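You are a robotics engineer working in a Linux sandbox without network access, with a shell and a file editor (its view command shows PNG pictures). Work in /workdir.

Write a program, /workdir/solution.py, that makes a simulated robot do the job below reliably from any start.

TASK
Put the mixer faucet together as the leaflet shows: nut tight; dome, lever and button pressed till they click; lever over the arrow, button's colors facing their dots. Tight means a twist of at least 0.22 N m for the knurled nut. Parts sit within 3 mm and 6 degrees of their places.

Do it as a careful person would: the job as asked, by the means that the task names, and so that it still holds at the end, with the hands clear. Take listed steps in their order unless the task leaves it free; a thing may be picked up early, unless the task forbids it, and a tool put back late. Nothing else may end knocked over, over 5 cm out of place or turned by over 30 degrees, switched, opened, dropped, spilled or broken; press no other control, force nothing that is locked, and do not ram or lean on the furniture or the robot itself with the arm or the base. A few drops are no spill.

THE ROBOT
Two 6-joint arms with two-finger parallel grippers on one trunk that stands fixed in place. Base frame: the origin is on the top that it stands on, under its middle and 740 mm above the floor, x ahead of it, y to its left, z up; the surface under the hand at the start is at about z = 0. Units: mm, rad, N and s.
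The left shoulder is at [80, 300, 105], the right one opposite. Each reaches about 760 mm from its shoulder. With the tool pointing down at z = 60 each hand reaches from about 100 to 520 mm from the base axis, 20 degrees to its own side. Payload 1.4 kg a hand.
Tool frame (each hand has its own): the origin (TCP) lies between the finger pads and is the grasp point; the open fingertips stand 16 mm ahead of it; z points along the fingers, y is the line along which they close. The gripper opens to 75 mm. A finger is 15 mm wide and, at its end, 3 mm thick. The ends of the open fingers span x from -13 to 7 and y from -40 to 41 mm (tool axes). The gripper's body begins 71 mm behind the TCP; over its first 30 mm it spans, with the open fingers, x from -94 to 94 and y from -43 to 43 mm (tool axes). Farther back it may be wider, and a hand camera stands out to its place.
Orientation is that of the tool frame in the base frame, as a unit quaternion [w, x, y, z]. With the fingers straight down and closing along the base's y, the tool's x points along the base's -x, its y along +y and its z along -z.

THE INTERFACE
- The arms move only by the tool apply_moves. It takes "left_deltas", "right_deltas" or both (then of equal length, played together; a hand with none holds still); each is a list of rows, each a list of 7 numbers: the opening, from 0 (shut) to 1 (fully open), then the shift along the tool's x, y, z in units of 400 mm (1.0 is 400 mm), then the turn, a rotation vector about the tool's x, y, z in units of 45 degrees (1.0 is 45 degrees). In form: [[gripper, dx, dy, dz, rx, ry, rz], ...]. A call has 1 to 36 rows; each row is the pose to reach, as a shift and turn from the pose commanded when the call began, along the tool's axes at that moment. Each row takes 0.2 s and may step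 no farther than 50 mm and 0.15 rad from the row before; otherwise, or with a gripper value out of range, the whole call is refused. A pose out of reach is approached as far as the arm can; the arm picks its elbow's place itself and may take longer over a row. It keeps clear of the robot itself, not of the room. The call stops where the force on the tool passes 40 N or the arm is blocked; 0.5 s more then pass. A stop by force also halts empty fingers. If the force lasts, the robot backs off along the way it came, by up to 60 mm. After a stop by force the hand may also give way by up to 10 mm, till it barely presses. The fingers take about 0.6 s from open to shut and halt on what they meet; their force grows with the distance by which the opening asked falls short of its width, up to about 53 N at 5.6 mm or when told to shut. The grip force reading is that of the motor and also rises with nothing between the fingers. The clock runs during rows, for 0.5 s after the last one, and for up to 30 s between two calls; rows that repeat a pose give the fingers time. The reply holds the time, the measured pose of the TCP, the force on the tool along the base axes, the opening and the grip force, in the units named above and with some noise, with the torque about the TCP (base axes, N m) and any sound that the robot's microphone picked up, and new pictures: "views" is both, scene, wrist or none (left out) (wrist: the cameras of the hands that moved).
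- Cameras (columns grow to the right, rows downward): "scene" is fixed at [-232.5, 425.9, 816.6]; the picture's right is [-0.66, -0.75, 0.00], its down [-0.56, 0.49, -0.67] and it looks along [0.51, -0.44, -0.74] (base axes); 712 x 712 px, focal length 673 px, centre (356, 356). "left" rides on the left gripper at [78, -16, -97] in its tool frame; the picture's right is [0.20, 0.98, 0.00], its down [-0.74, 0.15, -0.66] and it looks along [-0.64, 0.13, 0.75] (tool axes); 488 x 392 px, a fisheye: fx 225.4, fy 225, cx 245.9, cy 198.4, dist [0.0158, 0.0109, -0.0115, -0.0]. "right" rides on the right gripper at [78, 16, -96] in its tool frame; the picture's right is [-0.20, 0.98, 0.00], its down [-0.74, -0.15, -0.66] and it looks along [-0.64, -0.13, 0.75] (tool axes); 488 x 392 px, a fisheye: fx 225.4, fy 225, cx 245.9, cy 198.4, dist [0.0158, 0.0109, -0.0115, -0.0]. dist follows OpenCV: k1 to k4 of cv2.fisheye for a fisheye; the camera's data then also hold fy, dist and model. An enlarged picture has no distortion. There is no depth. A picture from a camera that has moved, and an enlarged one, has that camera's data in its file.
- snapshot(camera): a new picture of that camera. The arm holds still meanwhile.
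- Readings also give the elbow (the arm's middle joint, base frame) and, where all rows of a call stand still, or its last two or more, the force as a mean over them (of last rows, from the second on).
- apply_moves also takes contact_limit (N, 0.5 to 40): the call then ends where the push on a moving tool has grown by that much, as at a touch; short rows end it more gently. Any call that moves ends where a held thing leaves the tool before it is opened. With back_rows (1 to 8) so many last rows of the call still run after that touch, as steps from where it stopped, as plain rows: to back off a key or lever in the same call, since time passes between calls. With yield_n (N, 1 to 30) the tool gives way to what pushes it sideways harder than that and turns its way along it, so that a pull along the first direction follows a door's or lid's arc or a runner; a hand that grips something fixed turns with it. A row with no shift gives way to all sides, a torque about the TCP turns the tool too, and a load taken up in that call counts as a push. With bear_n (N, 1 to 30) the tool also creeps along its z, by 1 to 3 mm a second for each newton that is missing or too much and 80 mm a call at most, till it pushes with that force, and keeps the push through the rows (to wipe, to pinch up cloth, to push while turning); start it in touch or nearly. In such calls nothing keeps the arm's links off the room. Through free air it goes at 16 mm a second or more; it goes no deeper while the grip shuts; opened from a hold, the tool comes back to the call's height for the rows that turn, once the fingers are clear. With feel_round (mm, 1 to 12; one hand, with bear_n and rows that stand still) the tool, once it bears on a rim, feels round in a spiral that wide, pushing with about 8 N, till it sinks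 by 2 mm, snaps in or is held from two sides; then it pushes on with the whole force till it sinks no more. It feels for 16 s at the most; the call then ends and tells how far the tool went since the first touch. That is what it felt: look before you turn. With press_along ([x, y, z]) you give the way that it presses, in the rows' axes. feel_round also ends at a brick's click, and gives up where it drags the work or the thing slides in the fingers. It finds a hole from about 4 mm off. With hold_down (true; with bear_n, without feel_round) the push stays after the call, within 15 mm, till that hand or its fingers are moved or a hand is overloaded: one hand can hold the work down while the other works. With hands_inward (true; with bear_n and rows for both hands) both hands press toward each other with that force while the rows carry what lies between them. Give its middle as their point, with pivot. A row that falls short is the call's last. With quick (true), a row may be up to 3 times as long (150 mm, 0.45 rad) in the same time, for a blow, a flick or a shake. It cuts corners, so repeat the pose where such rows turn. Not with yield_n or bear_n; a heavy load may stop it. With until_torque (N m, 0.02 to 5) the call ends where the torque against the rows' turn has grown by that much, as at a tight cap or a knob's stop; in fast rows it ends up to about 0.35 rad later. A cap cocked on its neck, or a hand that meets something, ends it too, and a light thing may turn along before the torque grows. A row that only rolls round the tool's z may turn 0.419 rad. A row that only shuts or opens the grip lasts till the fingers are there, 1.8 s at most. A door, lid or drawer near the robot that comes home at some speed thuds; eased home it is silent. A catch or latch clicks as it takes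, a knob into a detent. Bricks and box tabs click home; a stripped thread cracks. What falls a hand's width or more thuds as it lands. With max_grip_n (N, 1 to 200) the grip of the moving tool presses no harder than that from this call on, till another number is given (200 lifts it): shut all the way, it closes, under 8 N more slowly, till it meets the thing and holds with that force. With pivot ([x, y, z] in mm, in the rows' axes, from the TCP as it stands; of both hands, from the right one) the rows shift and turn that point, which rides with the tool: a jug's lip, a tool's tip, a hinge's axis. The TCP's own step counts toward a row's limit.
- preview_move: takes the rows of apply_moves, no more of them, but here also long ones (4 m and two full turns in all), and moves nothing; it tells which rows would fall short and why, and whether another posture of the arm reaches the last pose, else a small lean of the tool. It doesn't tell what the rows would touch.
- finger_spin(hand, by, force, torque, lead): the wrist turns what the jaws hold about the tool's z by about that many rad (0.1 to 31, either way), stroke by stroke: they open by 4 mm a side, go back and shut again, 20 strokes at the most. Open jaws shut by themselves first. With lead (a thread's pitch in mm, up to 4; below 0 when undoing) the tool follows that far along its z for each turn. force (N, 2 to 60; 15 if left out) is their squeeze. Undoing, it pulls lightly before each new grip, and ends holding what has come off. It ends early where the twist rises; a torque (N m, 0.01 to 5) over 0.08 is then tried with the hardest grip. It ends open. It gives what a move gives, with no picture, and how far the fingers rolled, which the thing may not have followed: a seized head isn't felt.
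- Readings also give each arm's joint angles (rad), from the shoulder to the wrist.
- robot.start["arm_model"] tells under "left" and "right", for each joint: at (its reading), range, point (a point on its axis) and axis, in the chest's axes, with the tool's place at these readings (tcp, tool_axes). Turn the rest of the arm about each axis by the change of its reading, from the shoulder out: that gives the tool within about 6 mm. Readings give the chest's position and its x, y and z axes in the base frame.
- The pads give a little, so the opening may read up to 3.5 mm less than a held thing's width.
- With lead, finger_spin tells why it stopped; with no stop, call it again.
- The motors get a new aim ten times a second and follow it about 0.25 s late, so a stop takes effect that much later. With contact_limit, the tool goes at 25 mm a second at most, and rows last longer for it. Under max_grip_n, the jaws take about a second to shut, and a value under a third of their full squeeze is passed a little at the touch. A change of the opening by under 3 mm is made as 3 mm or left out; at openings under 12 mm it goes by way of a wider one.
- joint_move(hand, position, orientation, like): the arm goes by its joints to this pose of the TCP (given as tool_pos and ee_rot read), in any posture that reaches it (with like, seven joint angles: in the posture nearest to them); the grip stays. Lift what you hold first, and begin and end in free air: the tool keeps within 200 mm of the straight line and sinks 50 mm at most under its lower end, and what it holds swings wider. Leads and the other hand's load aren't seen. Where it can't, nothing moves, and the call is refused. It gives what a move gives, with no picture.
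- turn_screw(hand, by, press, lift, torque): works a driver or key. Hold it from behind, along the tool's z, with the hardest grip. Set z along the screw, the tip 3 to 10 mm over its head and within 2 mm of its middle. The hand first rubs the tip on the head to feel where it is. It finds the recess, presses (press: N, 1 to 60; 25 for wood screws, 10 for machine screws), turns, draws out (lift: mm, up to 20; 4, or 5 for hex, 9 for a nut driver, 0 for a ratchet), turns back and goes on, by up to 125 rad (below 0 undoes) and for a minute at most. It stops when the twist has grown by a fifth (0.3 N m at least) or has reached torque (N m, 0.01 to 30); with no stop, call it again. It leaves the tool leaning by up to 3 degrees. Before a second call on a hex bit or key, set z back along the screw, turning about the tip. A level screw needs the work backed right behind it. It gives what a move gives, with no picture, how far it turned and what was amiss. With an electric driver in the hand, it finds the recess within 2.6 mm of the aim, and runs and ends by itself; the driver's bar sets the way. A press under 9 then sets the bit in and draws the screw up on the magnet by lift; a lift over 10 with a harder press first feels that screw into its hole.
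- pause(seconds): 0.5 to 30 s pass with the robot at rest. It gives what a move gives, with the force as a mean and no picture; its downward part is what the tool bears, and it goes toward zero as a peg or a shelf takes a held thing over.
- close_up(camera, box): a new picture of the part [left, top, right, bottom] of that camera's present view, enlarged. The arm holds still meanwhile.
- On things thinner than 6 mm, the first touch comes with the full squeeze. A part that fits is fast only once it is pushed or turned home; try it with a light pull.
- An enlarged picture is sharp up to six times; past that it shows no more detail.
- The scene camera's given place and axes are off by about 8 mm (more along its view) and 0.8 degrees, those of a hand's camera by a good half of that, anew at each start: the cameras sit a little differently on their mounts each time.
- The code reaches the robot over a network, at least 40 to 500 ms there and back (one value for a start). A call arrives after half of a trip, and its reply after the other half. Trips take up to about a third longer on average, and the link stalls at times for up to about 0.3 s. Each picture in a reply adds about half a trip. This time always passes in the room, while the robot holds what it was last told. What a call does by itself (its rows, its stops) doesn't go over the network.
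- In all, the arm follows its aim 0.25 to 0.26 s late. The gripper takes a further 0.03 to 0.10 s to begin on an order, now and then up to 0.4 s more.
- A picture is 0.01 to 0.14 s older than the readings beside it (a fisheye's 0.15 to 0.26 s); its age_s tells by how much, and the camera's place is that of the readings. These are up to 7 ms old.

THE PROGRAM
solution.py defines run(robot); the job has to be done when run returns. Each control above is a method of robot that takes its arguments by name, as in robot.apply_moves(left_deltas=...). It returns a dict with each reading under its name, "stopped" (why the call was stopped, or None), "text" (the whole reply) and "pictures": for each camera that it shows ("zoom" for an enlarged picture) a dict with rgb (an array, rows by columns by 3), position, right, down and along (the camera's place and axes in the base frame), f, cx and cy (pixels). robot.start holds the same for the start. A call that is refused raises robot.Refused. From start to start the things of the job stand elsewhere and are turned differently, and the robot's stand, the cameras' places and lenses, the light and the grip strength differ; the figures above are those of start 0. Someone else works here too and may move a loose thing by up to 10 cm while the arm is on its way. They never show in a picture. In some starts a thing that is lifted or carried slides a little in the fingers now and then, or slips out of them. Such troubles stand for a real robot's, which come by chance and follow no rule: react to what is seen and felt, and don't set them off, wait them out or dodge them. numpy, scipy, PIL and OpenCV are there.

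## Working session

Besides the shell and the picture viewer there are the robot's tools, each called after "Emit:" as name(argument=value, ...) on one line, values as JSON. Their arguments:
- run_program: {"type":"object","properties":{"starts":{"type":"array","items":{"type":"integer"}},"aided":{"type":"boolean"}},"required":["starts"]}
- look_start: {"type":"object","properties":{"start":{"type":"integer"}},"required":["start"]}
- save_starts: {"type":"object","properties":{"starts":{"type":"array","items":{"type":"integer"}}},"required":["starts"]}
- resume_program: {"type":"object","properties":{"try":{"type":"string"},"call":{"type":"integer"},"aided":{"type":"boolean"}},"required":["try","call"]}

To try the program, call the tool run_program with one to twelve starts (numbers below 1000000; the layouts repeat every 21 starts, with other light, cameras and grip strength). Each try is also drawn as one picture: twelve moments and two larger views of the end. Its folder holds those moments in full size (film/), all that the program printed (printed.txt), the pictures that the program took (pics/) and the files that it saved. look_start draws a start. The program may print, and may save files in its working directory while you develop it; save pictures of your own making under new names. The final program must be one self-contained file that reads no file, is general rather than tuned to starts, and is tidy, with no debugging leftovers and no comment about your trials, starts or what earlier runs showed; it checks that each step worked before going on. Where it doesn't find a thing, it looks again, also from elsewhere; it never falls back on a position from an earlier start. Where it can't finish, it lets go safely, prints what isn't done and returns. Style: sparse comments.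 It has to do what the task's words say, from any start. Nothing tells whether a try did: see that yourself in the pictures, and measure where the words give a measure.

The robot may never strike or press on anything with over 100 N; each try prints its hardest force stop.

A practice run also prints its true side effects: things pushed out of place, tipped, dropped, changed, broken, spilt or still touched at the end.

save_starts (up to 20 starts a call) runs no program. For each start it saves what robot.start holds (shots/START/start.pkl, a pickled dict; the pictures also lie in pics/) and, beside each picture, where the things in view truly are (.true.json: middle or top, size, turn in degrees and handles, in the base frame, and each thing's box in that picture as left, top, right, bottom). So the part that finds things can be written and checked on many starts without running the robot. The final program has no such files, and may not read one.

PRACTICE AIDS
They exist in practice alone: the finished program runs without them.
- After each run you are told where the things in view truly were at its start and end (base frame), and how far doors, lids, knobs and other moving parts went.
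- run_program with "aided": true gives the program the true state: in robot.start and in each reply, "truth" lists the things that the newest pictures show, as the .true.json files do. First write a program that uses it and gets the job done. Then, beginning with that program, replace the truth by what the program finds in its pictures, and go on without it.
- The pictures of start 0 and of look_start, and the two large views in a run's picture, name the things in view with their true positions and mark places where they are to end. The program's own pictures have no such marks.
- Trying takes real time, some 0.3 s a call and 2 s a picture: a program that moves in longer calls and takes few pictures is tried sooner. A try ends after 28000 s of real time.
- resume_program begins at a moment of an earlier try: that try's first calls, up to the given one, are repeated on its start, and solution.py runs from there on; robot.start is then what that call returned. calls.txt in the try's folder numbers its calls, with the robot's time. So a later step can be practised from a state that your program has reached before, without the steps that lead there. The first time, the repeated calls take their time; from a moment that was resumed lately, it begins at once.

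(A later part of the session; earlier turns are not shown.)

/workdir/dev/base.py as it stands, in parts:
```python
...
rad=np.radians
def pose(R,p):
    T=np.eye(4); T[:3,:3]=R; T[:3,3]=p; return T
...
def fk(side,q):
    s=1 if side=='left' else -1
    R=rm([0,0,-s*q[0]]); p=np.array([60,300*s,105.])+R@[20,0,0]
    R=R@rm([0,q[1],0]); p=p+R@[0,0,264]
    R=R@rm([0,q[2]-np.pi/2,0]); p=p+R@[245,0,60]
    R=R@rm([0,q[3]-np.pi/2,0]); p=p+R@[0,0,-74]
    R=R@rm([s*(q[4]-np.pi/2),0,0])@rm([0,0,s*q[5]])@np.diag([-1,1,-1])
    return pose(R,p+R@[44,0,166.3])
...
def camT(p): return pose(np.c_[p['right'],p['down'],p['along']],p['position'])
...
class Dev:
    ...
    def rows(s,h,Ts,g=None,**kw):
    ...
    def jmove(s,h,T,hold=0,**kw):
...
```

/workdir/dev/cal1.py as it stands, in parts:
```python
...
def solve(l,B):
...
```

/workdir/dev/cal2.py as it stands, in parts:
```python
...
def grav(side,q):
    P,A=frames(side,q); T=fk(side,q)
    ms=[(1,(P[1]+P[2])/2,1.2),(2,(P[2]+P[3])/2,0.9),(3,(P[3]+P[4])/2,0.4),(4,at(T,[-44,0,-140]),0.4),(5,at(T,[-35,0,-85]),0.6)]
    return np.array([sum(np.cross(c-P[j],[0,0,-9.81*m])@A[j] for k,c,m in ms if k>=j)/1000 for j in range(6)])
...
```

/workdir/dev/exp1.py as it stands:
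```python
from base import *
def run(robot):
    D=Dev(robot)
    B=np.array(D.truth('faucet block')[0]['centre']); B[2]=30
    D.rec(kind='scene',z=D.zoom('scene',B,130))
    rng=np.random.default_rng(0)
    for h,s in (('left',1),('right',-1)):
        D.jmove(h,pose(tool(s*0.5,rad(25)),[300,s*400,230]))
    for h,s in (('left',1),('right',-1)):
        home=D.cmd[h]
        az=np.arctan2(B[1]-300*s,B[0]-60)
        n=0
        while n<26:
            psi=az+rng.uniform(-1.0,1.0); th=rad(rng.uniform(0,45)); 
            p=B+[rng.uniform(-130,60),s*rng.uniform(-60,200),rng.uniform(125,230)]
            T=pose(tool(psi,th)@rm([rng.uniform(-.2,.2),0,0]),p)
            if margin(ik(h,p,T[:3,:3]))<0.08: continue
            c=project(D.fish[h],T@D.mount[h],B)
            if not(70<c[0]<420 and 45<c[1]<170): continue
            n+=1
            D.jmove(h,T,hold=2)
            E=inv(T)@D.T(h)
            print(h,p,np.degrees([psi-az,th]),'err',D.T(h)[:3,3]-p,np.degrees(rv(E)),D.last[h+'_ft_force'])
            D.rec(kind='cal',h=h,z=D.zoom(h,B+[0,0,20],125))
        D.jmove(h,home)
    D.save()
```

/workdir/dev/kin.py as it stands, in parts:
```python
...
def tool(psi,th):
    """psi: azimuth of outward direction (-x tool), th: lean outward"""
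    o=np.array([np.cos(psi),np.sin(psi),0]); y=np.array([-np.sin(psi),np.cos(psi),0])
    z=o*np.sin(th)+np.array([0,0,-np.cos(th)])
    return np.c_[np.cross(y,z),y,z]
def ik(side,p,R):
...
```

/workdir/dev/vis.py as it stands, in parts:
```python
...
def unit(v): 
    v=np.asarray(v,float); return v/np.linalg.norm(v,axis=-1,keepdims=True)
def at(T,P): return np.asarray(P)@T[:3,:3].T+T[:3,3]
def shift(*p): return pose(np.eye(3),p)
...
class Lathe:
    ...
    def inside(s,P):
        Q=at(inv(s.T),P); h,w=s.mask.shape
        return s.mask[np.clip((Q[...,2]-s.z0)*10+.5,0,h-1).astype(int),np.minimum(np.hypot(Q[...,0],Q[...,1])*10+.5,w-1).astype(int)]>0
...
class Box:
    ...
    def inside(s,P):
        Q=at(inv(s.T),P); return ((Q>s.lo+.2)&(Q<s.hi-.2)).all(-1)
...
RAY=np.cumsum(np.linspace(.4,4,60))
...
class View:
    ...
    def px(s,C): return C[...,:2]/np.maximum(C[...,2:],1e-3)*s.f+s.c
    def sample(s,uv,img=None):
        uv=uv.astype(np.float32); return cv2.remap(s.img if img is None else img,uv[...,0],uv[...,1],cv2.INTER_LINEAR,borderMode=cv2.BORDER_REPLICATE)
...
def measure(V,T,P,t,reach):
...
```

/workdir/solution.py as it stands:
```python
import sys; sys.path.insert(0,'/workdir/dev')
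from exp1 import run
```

View /workdir/pics/m.png

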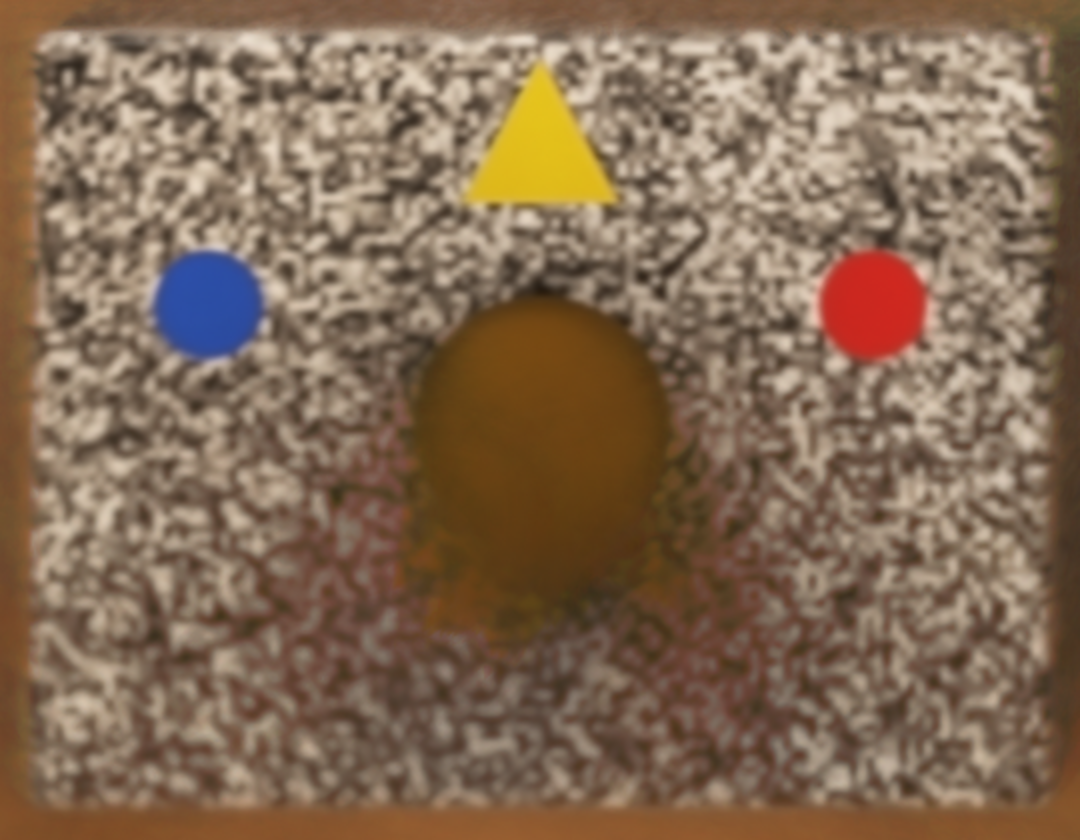

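```bash
cd /workdir/dev; cat > cal4.py <<'EOF'
from cal2 import *
allv,ref,rok=pickle.load(open('cal3.pkl','rb'))
Vs=[(View(l['z']),T) for run,l,T in allv]
def fitparams(make,x0,Vs,model,reaches=(4,3,2,1.5,1.5),minf=0):
    x=np.array(x0,float)
    for reach in reaches:
        Js=[];rs=[];ws=[]
        for V,T in Vs:
            eye=inv(T)[:3,3]; P,t=make(x,eye)
            Q=P[:,None]+unit(eye-P)[:,None]*RAY[:,None]; vis=~np.any([m.inside(Q).any(1) for m in model],0) if model else np.ones(len(P),bool)
            if not vis.any(): continue
            C,n,off,w=measure(V,T,P,t,max(reach,1.5)); u=V.px(C)
            J=np.stack([((V.px(at(T,make(x+np.eye(len(x))[k]*1e-4,eye)[0]))-u)*n).sum(1)/1e-4 for k in range(len(x))],1)
            Js.append(J);rs.append(off);ws.append(w*vis)
        J,r,w=np.vstack(Js),np.concatenate(rs),np.concatenate(ws); d=np.zeros(len(x))
        for sc in (reach,reach/2,reach/3):
            W=w/(1+((r-J@d)/sc)**2)**2; d=np.linalg.solve((J.T*W)@J+1e-3*np.eye(len(x)),(J.T*W)@r)
        x+=d
    return x,np.median(abs(r-J@d)[w>0])
def circ(x,eye):
    a=np.linspace(0,2*np.pi,60,endpoint=False)
    return np.c_[x[2]+x[0]*np.cos(a),x[3]+x[0]*np.sin(a),x[1]+0*a],np.c_[-np.sin(a),np.cos(a),0*a]
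if __name__=='__main__':
    BODY=Lathe([(20.5,30),(20.5,120),(18,120),(18,80),(0,80),(0,30)],[0,1,2])
    for n,x0 in dict(red=[9,30,-19,55.5],blue=[9,30,-19,-55.5],top=[21,121,0,0],topin=[17.5,121,0,0],base=[21,30,0,0]).items():
        print(n,fitparams(circ,x0,Vs[::2],[BODY]))
    def tri(x,eye):
        Pp=np.c_[x[:6].reshape(3,2),[x[6]]*3]; return np.vstack([Pp[i-1]+(Pp[i]-Pp[i-1])*np.linspace(.15,.85,10)[:,None] for i in range(3)]),np.vstack([np.tile(unit(Pp[i]-Pp[i-1]),(10,1)) for i in range(3)])
    print(fitparams(tri,[-36,13,-36,-13,-61,0,30],Vs[::2],[BODY]))
    def sil(x,e):
        d=np.hypot(e[0]-x[1],e[1]-x[2]); a0=np.arctan2(e[1]-x[2],e[0]-x[1]); z=np.linspace(40,95,20)
        return np.vstack([np.c_[x[1]+x[0]*np.cos(a)+0*z,x[2]+x[0]*np.sin(a)+0*z,z] for a in (a0+np.arccos(x[0]/d),a0-np.arccos(x[0]/d))]),np.tile([0,0,1.],(40,1))
    print('sil',fitparams(sil,[21,0,0],Vs[::2],[]))
    for run,B in (('004_start0',[315,-13,0]),('004_start18',[315,-113,0])):
      for h in ('left','right'):
        D=[]
        for r_,l,T in allv:
            if r_!=run or l['h']!=h: continue
            Tt=rd(l['reading'],h); q=ik(h,Tt[:3,3],Tt[:3,:3]); c=l['cmd'][h]; M=inv(Tt)@camT(l['z'])
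            D.append(dict(q=q,qc=ik(h,c[:3,3],c[:3,:3]),M=M,Tc=shift(*B)@inv(T),g=grav(h,q)))
        for mode in (0,1,2):
          def res(x):
            R=[]
            for d in D:
                q=d['q']+x[:6]
                if mode>=1: q=q+x[12:18]*d['g']
                if mode>=2: q=q+x[18:24]*np.sign(d['qc']-d['q'])
                T=fk(h,q)@d['M']@pose(rm(x[6:9]),x[9:12]); E=inv(T)@pose(rm(x[24:27]),x[27:30])@d['Tc']
                R.append(np.r_[E[:3,3],np.degrees(rv(E))*4])
            return np.r_[np.ravel(R),x[:6]/.05,x[6:9]/.008,x[9:12]/4,x[12:18]/.02,x[18:24]/.01,x[24:27]/.001,x[27:]/1]
          r=least_squares(res,np.zeros(30),x_scale=[.01]*9+[1]*3+[.01]*15+[1]*3); x=r.x; R=r.fun[:-30].reshape(-1,6)
          print(run,h,mode,'rms',R[:,:3].std(0),R[:,3:].std(0)/4,'off',np.degrees(x[:6]),'mnt',np.degrees(x[6:9]),x[9:12],x[27:])
          if mode: print('       comp',np.degrees(x[12:18]),'play',np.degrees(x[18:24]))
EOF
time python3 cal4.py
```

```text
red (array([  8.82,  30.11, -19.37,  55.34]), np.float64(0.2270069377403255))
blue (array([  8.91,  30.07, -19.4 , -55.43]), np.float64(0.161861266293789))Traceback (most recent call last):
  File "/workdir/dev/cal4.py", line 26, in <module>
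    print(n,fitparams(circ,x0,Vs[::2],[BODY]))
            ~~~~~~~~~^^^^^^^^^^^^^^^^^^^^^^^^
  File "/workdir/dev/cal4.py", line 15, in fitparams
    J,r,w=np.vstack(Js),np.concatenate(rs),np.concatenate(ws); d=np.zeros(len(x))
          ~~~~~~~~~^^^^
    return _nx.concatenate(arrs, 0, dtype=dtype, casting=casting)
           ~~~~~~~~~~~~~~~^^^^^^^^^^^^^^^^^^^^^^^^^^^^^^^^^^^^^^^
ValueError: need at least one array to concatenate

real	0m0.891s
user	0m0.867s
sys	0m0.216s
```

```bash
cd /workdir/dev; python3 -c "
from cal4 import *
BODY=Lathe([(20.5,30),(20.5,120),(18,120),(18,80),(0,80),(0,30)],[0,1,2])
print(BODY.mask.shape,BODY.mask[-1].sum(),BODY.mask[:,-1].sum(),BODY.mask.sum())
for r in (4,3,2): print(fitparams(circ,[21,121,0,0],Vs[::2],[BODY],reaches=(r,)))
ims=[]
for V,T in sorted(Vs,key=lambda v:-v[0].f/np.linalg.norm(inv(v[1])[:3,3]-[0,0,100]))[:6]:
    e=inv(T)[:3,3]; s=unit(np.cross([0,0,1],e)); a,z=np.meshgrid(np.arange(-30,30,1/4),np.arange(140,10,-1/4))
    im=V.sample(V.px(at(T,a[...,None]*s+z[...,None]*np.array([0,0,1]))),V.rgb); 
    P,t=circ([21,121,0,0],e); 
    for p in P:
        q=e+(p-e)*(e@np.cross(s,[0,0,1]))/((e-p)@np.cross(s,[0,0,1])); im[int((140-q[2])*4),int((q@s+30)*4)]=(0,255,0)
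    ims.append(im)
cv2.imwrite('../pics/m.png',np.hstack(ims)[...,::-1])
"
```

```text
(920, 215) 0 0 110188
(array([ 20.31, 119.98,  -0.02,   0.21]), np.float64(1.4120567032433227))
(array([ 20.76, 120.5 ,  -0.14,   0.15]), np.float64(1.2612995315562512))
(array([ 21.  , 120.77,  -0.11,   0.05]), np.float64(0.9816370552171073))
```

View /workdir/pics/m.png

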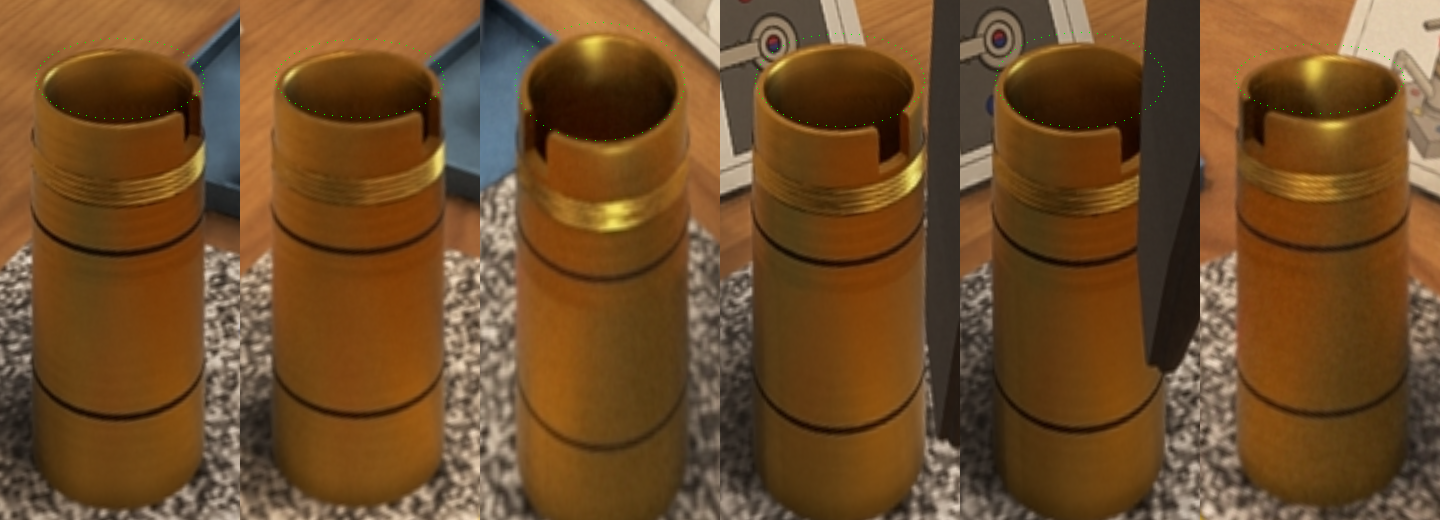

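```bash
cd /workdir/dev; sed -i 's/BODY=Lathe(\[(20.5,30),(20.5,120),(18,120),(18,80),(0,80),(0,30)\],\[0,1,2\])/BODY=Lathe([(20.3,30),(20.3,105),(19.3,117.5),(18,117.5),(18,80),(0,80),(0,30)],[0,1,2])/; s/top=\[21,121,0,0\],topin=\[17.5,121,0,0\]/top=[20,119,0,0],topin=[17.5,119,0,0]/' cal4.py
cat >> cal4.py <<'EOF'
    def bx(x,e):
        C=np.array([[x[0],x[2]],[x[0],x[3]],[x[1],x[3]],[x[1],x[2]]]); C=np.c_[C,[x[4]]*4]
        return np.vstack([C[i-1]+(C[i]-C[i-1])*np.linspace(.1,.9,20)[:,None] for i in range(4)]),np.vstack([np.tile(unit(C[i]-C[i-1]),(20,1)) for i in range(4)])
    print('bottom',fitparams(bx,[-65,65,-85,85,-1.5],Vs,[Box([-64,-84,1],[64,84,30])]))
    print('top',fitparams(bx,[-65,65,-85,85,29.5],Vs,[BODY]))
EOF
python3 cal4.py
```

```text
red (array([  8.82,  30.11, -19.37,  55.34]), np.float64(0.22779258645163572))
blue (array([  8.91,  30.07, -19.4 , -55.43]), np.float64(0.16166423295824758))
top (array([ 18.68, 118.6 ,   0.79,   0.05]), np.float64(0.22412348055939973))
topin (array([ 18.67, 118.59,   0.78,   0.05]), np.float64(0.22049993185909703))
base (array([21.39, 29.89,  0.82,  0.21]), np.float64(0.2635883040501442))
(array([-36.8 ,  12.99, -36.49, -12.74, -60.75,  -0.13,  30.21]), np.float64(0.13448144481917307))
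sil (array([21.32,  0.66,  0.01]), np.float64(0.3331960299856356))
004_start0 left 0 rms [0.62 0.6  0.93] [0.13 0.13 0.14] off [-0.31  0.19  0.24 -0.66 -1.02 -3.84] mnt [0.01 0.15 0.11] [ 4.44 -0.75 -4.5 ] [2.4  0.26 1.81]
004_start0 left 1 rms [0.58 0.62 0.55] [0.07 0.13 0.13] off [-0.26 -0.4   0.75 -0.95 -1.01 -3.79] mnt [-0.02  0.18  0.12] [ 4.67 -1.72 -4.23] [1.46 1.07 0.72]
       comp [ 0.    0.08 -0.07  0.66  0.37  0.16] play [-0.  0. -0.  0.  0. -0.]
004_start0 left 2 rms [0.47 0.61 0.47] [0.06 0.12 0.11] off [-0.26 -0.35  1.15 -0.97 -1.01 -3.82] mnt [-0.07  0.17  0.11] [ 4.71 -1.97 -4.68] [1.39 1.2  0.59]
       comp [ 0.    0.09 -0.16  0.7   0.65  0.15] play [-0.13 -0.03  0.03  0.02 -0.03 -0.03]
004_start0 right 0 rms [0.85 1.29 1.  ] [0.15 0.21 0.19] off [-0.89  0.48  0.77  2.17 -0.53  3.16] mnt [ 0.18 -0.09  0.12] [-3.02  1.19 -5.4 ] [-6.16  3.31  0.75]
004_start0 right 1 rms [0.82 1.29 0.99] [0.1  0.21 0.18] off [-0.85  0.24  0.42  2.   -0.5   3.21] mnt [ 0.19 -0.08  0.13] [-3.03  0.95 -5.28] [-6.37  3.33  0.33]
       comp [-0.    0.05  0.08  0.28 -0.15  0.15] play [-0. -0.  0. -0.  0.  0.]
004_start0 right 2 rms [0.75 1.26 0.95] [0.12 0.18 0.17] off [-0.85  0.3   0.94  1.97 -0.48  3.21] mnt [ 0.15 -0.08  0.14] [-3.08  1.34 -5.46] [-6.08  3.45  0.37]
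       comp [ 0.    0.06 -0.02  0.22  0.2   0.12] play [-0.11 -0.09 -0.04 -0.05  0.04 -0.04]
004_start18 left 0 rms [0.57 0.51 0.76] [0.11 0.17 0.15] off [ 0.19  0.23  0.74 -0.49  0.21 -2.64] mnt [ 0.06 -0.22 -0.02] [-2.64 -1.48  9.65] [0.85 0.63 0.88]
004_start18 left 1 rms [0.5  0.56 0.64] [0.09 0.17 0.13] off [ 0.16  0.02  0.53 -0.52  0.2  -2.66] mnt [-0.02 -0.22 -0.02] [-2.6  -2.46 10.13] [0.69 1.04 0.56]
       comp [-0.    0.03  0.01  0.44  0.52  0.15] play [ 0.  0. -0.  0. -0. -0.]
004_start18 left 2 rms [0.43 0.51 0.52] [0.1  0.16 0.12] off [ 0.17  0.04  0.17 -0.67  0.22 -2.66] mnt [ 0.03 -0.24 -0.03] [-2.73 -1.93  9.65] [0.84 0.7  0.51]
       comp [-0.    0.04  0.11  0.37  0.35  0.09] play [-0.09 -0.08 -0.08 -0.02 -0.04 -0.07]
004_start18 right 0 rms [0.35 0.58 0.61] [0.11 0.15 0.14] off [-0.05 -0.04  0.82 -0.03  0.41  1.57] mnt [-0.18 -0.21 -0.28] [ 3.37 -0.4  -5.76] [-0.76 -0.36  1.28]
004_start18 right 1 rms [0.3  0.63 0.47] [0.07 0.15 0.13] off [-0.06 -0.2   0.87 -0.2   0.42  1.56] mnt [-0.21 -0.19 -0.26] [ 3.38 -0.86 -5.54] [-0.86 -0.43  0.68]
       comp [ 0.    0.05 -0.    0.35  0.01  0.07] play [ 0.  0.  0. -0. -0.  0.]
004_start18 right 2 rms [0.29 0.63 0.45] [0.08 0.15 0.13] off [-0.07 -0.19  0.91 -0.22  0.42  1.56] mnt [-0.21 -0.19 -0.27] [ 3.37 -0.81 -5.55] [-0.77 -0.37  0.66]
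       comp [ 0.    0.05 -0.01  0.35  0.16  0.07] play [-0.03  0.    0.01  0.    0.04 -0.02]
bottom (array([-63.94,  65.  , -84.89,  84.25,  -2.42]), np.float64(0.7670306641770775))
top (array([-64.62,  65.62, -85.44,  85.08,  28.66]), np.float64(0.3991483436930646))
```

```bash
cd /workdir/dev; cat > fr.py <<'EOF'
from cal2 import *
import matplotlib
EOF
python3 fr.py 2>&1 | tail -1; cat > fr.py <<'EOF'
from cal2 import *
for run in ('004_start0','004_start18'):
  L=pickle.load(open(f'../runs/{run}/log.pkl','rb'))['log'][1:]
  for h in ('left','right'):
    l_=[l for l in L if l['h']==h]
    qc=np.array([ik(h,l['cmd'][h][:3,3],l['cmd'][h][:3,:3]) for l in l_]); q=np.array([ik(h,rd(l['reading'],h)[:3,3],rd(l['reading'],h)[:3,:3]) for l in l_])
    d=np.degrees(np.diff(qc,axis=0)); e=np.degrees(q-qc)[1:]
    print(run,h)
    for j in range(6):
        print('  j',j,'up %.2f+-%.2f'%(e[d[:,j]>1.5,j].mean(),e[d[:,j]>1.5,j].std()),'down %.2f+-%.2f'%(e[d[:,j]<-1.5,j].mean(),e[d[:,j]<-1.5,j].std()))
print(np.c_[d,e][:12])
EOF
python3 fr.py
```

```text
ModuleNotFoundError: No module named 'matplotlib'
004_start0 left
  j 0 up -0.41+-0.21 down 0.23+-0.18
  j 1 up -0.39+-0.23 down 0.71+-0.09
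  j 2 up -0.72+-0.29 down 0.37+-0.39
  j 3 up -0.41+-0.32 down 0.57+-0.23
  j 4 up -0.59+-0.16 down 0.48+-0.24
  j 5 up -0.44+-0.24 down 0.41+-0.24
004_start0 right
  j 0 up -0.23+-0.20 down 0.33+-0.20
  j 1 up -0.66+-0.20 down 0.17+-0.30
  j 2 up -0.27+-0.29 down 0.80+-0.36
  j 3 up -0.48+-0.25 down 0.45+-0.26
  j 4 up -0.50+-0.18 down 0.51+-0.24
  j 5 up -0.39+-0.21 down 0.38+-0.27
004_start18 left
  j 0 up -0.33+-0.21 down 0.27+-0.18
  j 1 up -0.59+-0.29 down 0.69+-0.28
  j 2 up -0.60+-0.23 down 0.91+-0.40
  j 3 up -0.65+-0.27 down 0.43+-0.24
  j 4 up -0.52+-0.23 down 0.53+-0.21
  j 5 up -0.50+-0.27 down 0.42+-0.20
004_start18 right
  j 0 up -0.08+-0.28 down 0.33+-0.22
  j 1 up -0.55+-0.25 down 0.16+-0.15
  j 2 up -0.28+-0.22 down 0.94+-0.24
  j 3 up -0.54+-0.12 down 0.29+-0.35
  j 4 up -0.39+-0.27 down 0.47+-0.21
  j 5 up -0.28+-0.26 down 0.51+-0.26
[[-19.69   2.46   4.73  -3.97 -11.94 -24.12   0.24  -0.84  -0.26   0.27   0.48   0.6 ]
 [ 28.65  -5.78   6.03  -8.45  13.99  41.97  -0.04   0.25  -0.82   0.94  -0.35  -0.33]
 [-47.46 -11.13   2.56   9.86 -19.99 -24.56   0.42  -0.05  -0.2   -0.55   0.57   0.47]
 [ -4.69  19.85 -10.67  17.71 -17.58 -52.18   0.58  -0.52   0.54  -0.39   0.73   0.76]
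 [ 46.8  -13.54   9.59 -12.79  28.36  80.34   0.2    0.15   0.22  -0.07  -0.42  -0.15]
 [ 26.84   5.9   -8.83  13.5   26.18  54.33  -0.11  -0.43   0.93  -0.6   -0.52  -0.4 ]
 [-37.71  11.1  -17.25  -1.76 -21.7  -36.71   0.36  -0.55   1.02  -0.09   0.49   0.45]
 [ 45.89 -15.27  28.01  -8.14  33.82  27.01  -0.66   0.16  -0.26   0.05  -0.95  -0.86]
 [-67.06  -8.57   4.04   3.62 -55.81 -91.66   0.23   0.27  -0.33  -0.56   0.33   0.59]
 [ 44.17   4.71  -0.69 -25.5   -1.5   10.71  -0.16  -0.03   0.22   0.5    0.12  -0.37]
 [ -9.62   0.71 -12.67  13.05  15.52  17.32   0.47  -0.37   1.16  -0.76  -0.15  -0.04]
 [  6.58   7.47   4.24  13.45  27.82  57.09  -0.37  -0.51  -0.27  -0.55  -0.58  -0.72]]
```

```bash
cd /workdir/dev; cat > exp2.py <<'EOF'
from base import *
def run(robot):
    D=Dev(robot); h='right'
    D.jmove('left',pose(tool(0.5,rad(25)),[300,400,230]))
    T=pose(tool(0.5,rad(25)),[300,-100,190]); D.jmove(h,T,hold=2)
    q0=ik(h,T[:3,3],T[:3,:3])
    def show(tag,q):
        Tr=D.T(h); print(tag,np.degrees(D.q(h)-q0),Tr[:3,3]-T[:3,3],D.last[h+'_ft_force'],round(D.last['time_s'],1))
    show('at',q0)
    for a in list(np.arange(0,1.3,.2))+list(np.arange(1.1,-1.3,-.2)):
        q=q0+rad(a); D.rows(h,[fk(h,q)]); show('%.1f'%a,q)
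    D.last=robot.pause(seconds=3); show('pause',q)
    rng=np.random.default_rng(1)
    for k in range(3):
      for amps in ([1.2,-1,.8,-.65,.5,-.35,.2,0],[1.2,1.2,-.9,-.9,.6,.6,-.4,-.4,.2,.2,0],[1.5,-1.3,1.1,-.9,.8,-.7,.6,-.5,.4,-.3,0]):
        D.rows(h,[fk(h,q0+rad(3)*rng.choice([-1,1],6)*.5)]*2)
        D.rows(h,[fk(h,q0)]+[fk(h,q0+rad(a)*np.array([.6,1,-1,1,1,1])) for a in amps]); show('dither%d'%len(amps),q0)
    print(D.last['text'])
EOF
sed -i 's/exp1/exp2/' ../solution.py
```

```text
(no output)
```

Emit:
run_program(starts=[4], aided=true)

```text
start 4: the program ran to its end; ended at 57 s after 41 calls; force stops 0; side effects: none; picture: runs/005_start4/film.png
truly, at the start (base frame, mm): foot ring middle [177.0, 396.0, 6.0], turned 97.0 degrees; glide ring middle [294.0, 435.0, 15.0], turned -92.0 degrees; glide ring middle [292.0, 347.0, 15.0], turned -92.0 degrees; swivel spout middle [376.0, 360.0, 57.0], turned 178.0 degrees; valve cartridge middle [333.0, -116.0, 42.0], turned -146.0 degrees; knurled nut middle [363.0, -198.0, 18.0], turned -87.0 degrees; dome cover middle [368.0, -286.0, 13.0], turned -87.0 degrees; faucet lever middle [235.0, -137.0, 12.0], turned -125.0 degrees; hot and cold button middle [111.0, -180.0, 7.0], turned 58.0 degrees; parts tray middle [334.0, 346.0, 37.0], turned -92.0 degrees; parts tray middle [321.0, -201.0, 11.0], turned -87.0 degrees; leaflet middle [542.0, 150.0, 133.0], turned -90.0 degrees; faucet block middle [315.0, 87.0, 61.0], turned -90.0 degrees
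truly, at the end (base frame, mm): foot ring middle [177.0, 396.0, 6.0], turned 97.0 degrees; glide ring middle [294.0, 435.0, 15.0], turned -92.0 degrees; glide ring middle [292.0, 347.0, 15.0], turned -92.0 degrees; swivel spout middle [376.0, 360.0, 57.0], turned 178.0 degrees; valve cartridge middle [333.0, -116.0, 42.0], turned -146.0 degrees; knurled nut middle [363.0, -198.0, 18.0], turned -87.0 degrees; dome cover middle [368.0, -286.0, 13.0], turned -87.0 degrees; faucet lever middle [235.0, -137.0, 12.0], turned -125.0 degrees; hot and cold button middle [111.0, -180.0, 7.0], turned 58.0 degrees; parts tray middle [321.0, -201.0, 11.0], turned -87.0 degrees; parts tray middle [334.0, 346.0, 37.0], turned -92.0 degrees; faucet block middle [315.0, 87.0, 61.0], turned -90.0 degrees; leaflet middle [542.0, 150.0, 133.0], turned -90.0 degrees
 11.1
0.7 [1.   0.53 1.31 0.85 1.13 1.09] [-6.5 -2.1 -9.8] [-0.9, -0.9, -0.3] 11.9
0.5 [0.83 0.53 1.08 0.73 0.61 0.69] [-6.4 -1.6 -9.2] [-0.8, -1.2, -0.1] 12.7
0.3 [0.71 0.53 1.02 0.33 0.61 0.58] [-4.3 -0.8 -8.1] [0.0, 0.7, 0.2] 13.4
0.1 [0.71 0.53 1.02 0.33 0.61 0.58] [-4.2 -0.7 -8. ] [0.9, -0.7, 0.2] 14.2
-0.1 [0.2  0.36 0.79 0.16 0.1  0.35] [-2.4 -1.1 -6.3] [-1.3, -0.4, -1.8] 15.0
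-0.3 [ 0.03  0.24  0.39  0.04  0.04 -0.11] [-0.5 -1.  -3.3] [-0.8, 0.0, -0.8] 15.7
-0.5 [ 0.03  0.13  0.22 -0.07  0.1  -0.11] [ 0.  -0.5 -1.5] [-0.6, 0.8, -0.6] 16.5
-0.7 [-0.38 -0.16 -0.18 -0.24 -0.48 -0.51] [2.1 0.  2.1] [1.1, 0.8, -0.2] 17.3
-0.9 [-0.49 -0.45 -0.3  -0.64 -0.36 -0.51] [3.2 0.2 4.5] [0.1, 1.3, -0.2] 18.0
-1.1 [-0.6  -0.85 -0.3  -0.93 -0.48 -0.91] [3.9 0.4 6.6] [-0.9, 0.9, -0.3] 18.8
-1.3 [-1.12 -1.08 -0.3  -1.16 -1.11 -1.03] [ 5.2 -0.4  8.7] [-0.4, 1.2, -0.1] 19.6
pause [-1.12 -1.19 -0.3  -1.16 -1.11 -1.03] [ 5.3 -0.5  8.9] [0.3, 0.3, 0.1] 23.1
dither8 [0.2  0.41 0.22 0.16 0.1  0.18] [-0.9  0.1 -2.9] [0.1, -1.0, 0.0] 26.4
dither11 [-0.09 -0.16  0.39 -0.36 -0.19  0.06] [-0.2 -0.4 -1. ] [-0.5, -0.1, 0.2] 30.4
dither11 [ 0.08  0.01 -0.12  0.27  0.1   0.06] [-0.8  0.3  0.2] [-0.7, 0.1, -1.0] 34.3
dither8 [ 0.08  0.13 -0.01  0.04  0.21  0.06] [ 0.5 -0.3 -0.5] [0.7, 0.0, 1.3] 37.6
dither11 [ 0.08 -0.05  0.28 -0.07 -0.08 -0.05] [-1.1  0.1 -0.7] [-0.3, -0.5, -0.7] 41.6
dither11 [ 0.08  0.24 -0.12 -0.13  0.04 -0.05] [ 0.9  0.8 -0.4] [0.0, 0.8, 0.4] 45.5
dither8 [ 0.31  0.24 -0.01 -0.07  0.1   0.18] [-0.5  1.5 -1. ] [-0.3, 0.9, -0.2] 48.8
dither11 [ 0.2   0.01  0.22 -0.13  0.21 -0.05] [-0.4  0.2 -1.2] [-0.6, -0.3, -1.1] 52.8
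dither11 [ 0.31 -0.05  0.22 -0.07  0.1   0.06] [-1.2  0.5 -0.6] [-0.8, 0.2, -0.5] 56.7
time_s: 56.7
left_tool_pos: [299.0, 398.5, 229.0]
left_ee_rot: [0.203, -0.238, 0.948, 0.05]
left_ft_force: [0.8, 0.5, 1.0]
left_wrist_torque: [0.0, 0.02, -0.01]
left_grip_width: 74.9
left_grip_force: 0.1
left_joint angles: [-0.38, -0.192, 0.0, 1.587, 1.326, 1.614, 0.101]
left_elbow: [31.9, 288.9, 364.1]
right_tool_pos: [298.8, -99.5, 189.4]
right_ee_rot: [0.21, -0.243, 0.946, 0.053]
right_ft_force: [-0.8, 0.2, -0.5]
right_wrist_torque: [0.03, -0.03, -0.01]
right_grip_width: 74.9
right_grip_force: 0.0
right_joint angles: [0.721, -0.052, 0.0, 1.634, 1.134, 1.663, 0.197]
right_elbow: [64.9, -295.9, 368.8]
right joints allow a turn about the tool's z of: [1.92, -2.269]
chest position: [0.1, -0.1, 105.0]
chest axes: [[1.0, 0.0, 0.0], [0.0, 1.0, 0.0], [0.0, 0.0, 1.0]]
```

```bash
cd /workdir; head -34 runs/005_start4/printed.txt
```

```text
at [ 0.43  0.64 -0.01  0.33 -0.08  0.29] [-2.3  2.1 -3.6] [1.1, 0.7, 1.9] 4.2
0.0 [ 0.48  0.64 -0.01  0.27 -0.08  0.29] [-2.4  2.3 -3.7] [0.9, 0.7, 2.0] 4.9
0.2 [0.6  0.36 0.51 0.04 0.33 0.58] [-2.8  1.5 -4.2] [-0.9, -0.4, 0.0] 5.8
0.4 [0.71 0.36 0.51 0.16 0.33 0.69] [-3.2  1.5 -4.3] [0.1, -0.9, -1.2] 6.5
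0.6 [0.83 0.36 0.62 0.16 0.61 0.69] [-3.1  1.1 -4.6] [1.2, 0.2, 1.9] 7.3
0.8 [0.83 0.36 1.08 0.16 0.5  0.69] [-4.6  0.2 -7.4] [0.5, 0.6, 1.2] 8.1
1.0 [1.   0.53 1.02 0.45 0.84 0.87] [-5.6  0.  -8.5] [-0.2, 0.6, 0.0] 8.8
1.2 [1.23 0.53 1.31 0.73 1.19 0.87] [ -7.2  -1.3 -10.1] [0.1, -0.1, 0.2] 9.6
1.1 [1.11 0.53 1.31 0.85 1.13 1.09] [ -7.4  -1.8 -10.2] [0.2, 1.1, 1.1] 10.4
0.9 [1.23 0.53 1.31 0.85 1.19 1.09] [ -7.6  -1.4 -10.1] [-0.6, -0.9, -1.7] 11.1
0.7 [1.   0.53 1.31 0.85 1.13 1.09] [-6.5 -2.1 -9.8] [-0.9, -0.9, -0.3] 11.9
0.5 [0.83 0.53 1.08 0.73 0.61 0.69] [-6.4 -1.6 -9.2] [-0.8, -1.2, -0.1] 12.7
0.3 [0.71 0.53 1.02 0.33 0.61 0.58] [-4.3 -0.8 -8.1] [0.0, 0.7, 0.2] 13.4
0.1 [0.71 0.53 1.02 0.33 0.61 0.58] [-4.2 -0.7 -8. ] [0.9, -0.7, 0.2] 14.2
-0.1 [0.2  0.36 0.79 0.16 0.1  0.35] [-2.4 -1.1 -6.3] [-1.3, -0.4, -1.8] 15.0
-0.3 [ 0.03  0.24  0.39  0.04  0.04 -0.11] [-0.5 -1.  -3.3] [-0.8, 0.0, -0.8] 15.7
-0.5 [ 0.03  0.13  0.22 -0.07  0.1  -0.11] [ 0.  -0.5 -1.5] [-0.6, 0.8, -0.6] 16.5
-0.7 [-0.38 -0.16 -0.18 -0.24 -0.48 -0.51] [2.1 0.  2.1] [1.1, 0.8, -0.2] 17.3
-0.9 [-0.49 -0.45 -0.3  -0.64 -0.36 -0.51] [3.2 0.2 4.5] [0.1, 1.3, -0.2] 18.0
-1.1 [-0.6  -0.85 -0.3  -0.93 -0.48 -0.91] [3.9 0.4 6.6] [-0.9, 0.9, -0.3] 18.8
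-1.3 [-1.12 -1.08 -0.3  -1.16 -1.11 -1.03] [ 5.2 -0.4  8.7] [-0.4, 1.2, -0.1] 19.6
pause [-1.12 -1.19 -0.3  -1.16 -1.11 -1.03] [ 5.3 -0.5  8.9] [0.3, 0.3, 0.1] 23.1
dither8 [0.2  0.41 0.22 0.16 0.1  0.18] [-0.9  0.1 -2.9] [0.1, -1.0, 0.0] 26.4
dither11 [-0.09 -0.16  0.39 -0.36 -0.19  0.06] [-0.2 -0.4 -1. ] [-0.5, -0.1, 0.2] 30.4
dither11 [ 0.08  0.01 -0.12  0.27  0.1   0.06] [-0.8  0.3  0.2] [-0.7, 0.1, -1.0] 34.3
dither8 [ 0.08  0.13 -0.01  0.04  0.21  0.06] [ 0.5 -0.3 -0.5] [0.7, 0.0, 1.3] 37.6
dither11 [ 0.08 -0.05  0.28 -0.07 -0.08 -0.05] [-1.1  0.1 -0.7] [-0.3, -0.5, -0.7] 41.6
dither11 [ 0.08  0.24 -0.12 -0.13  0.04 -0.05] [ 0.9  0.8 -0.4] [0.0, 0.8, 0.4] 45.5
dither8 [ 0.31  0.24 -0.01 -0.07  0.1   0.18] [-0.5  1.5 -1. ] [-0.3, 0.9, -0.2] 48.8
dither11 [ 0.2   0.01  0.22 -0.13  0.21 -0.05] [-0.4  0.2 -1.2] [-0.6, -0.3, -1.1] 52.8
dither11 [ 0.31 -0.05  0.22 -0.07  0.1   0.06] [-1.2  0.5 -0.6] [-0.8, 0.2, -0.5] 56.7
time_s: 56.7
left_tool_pos: [299.0, 398.5, 229.0]
left_ee_rot: [0.203, -0.238, 0.948, 0.05]
```

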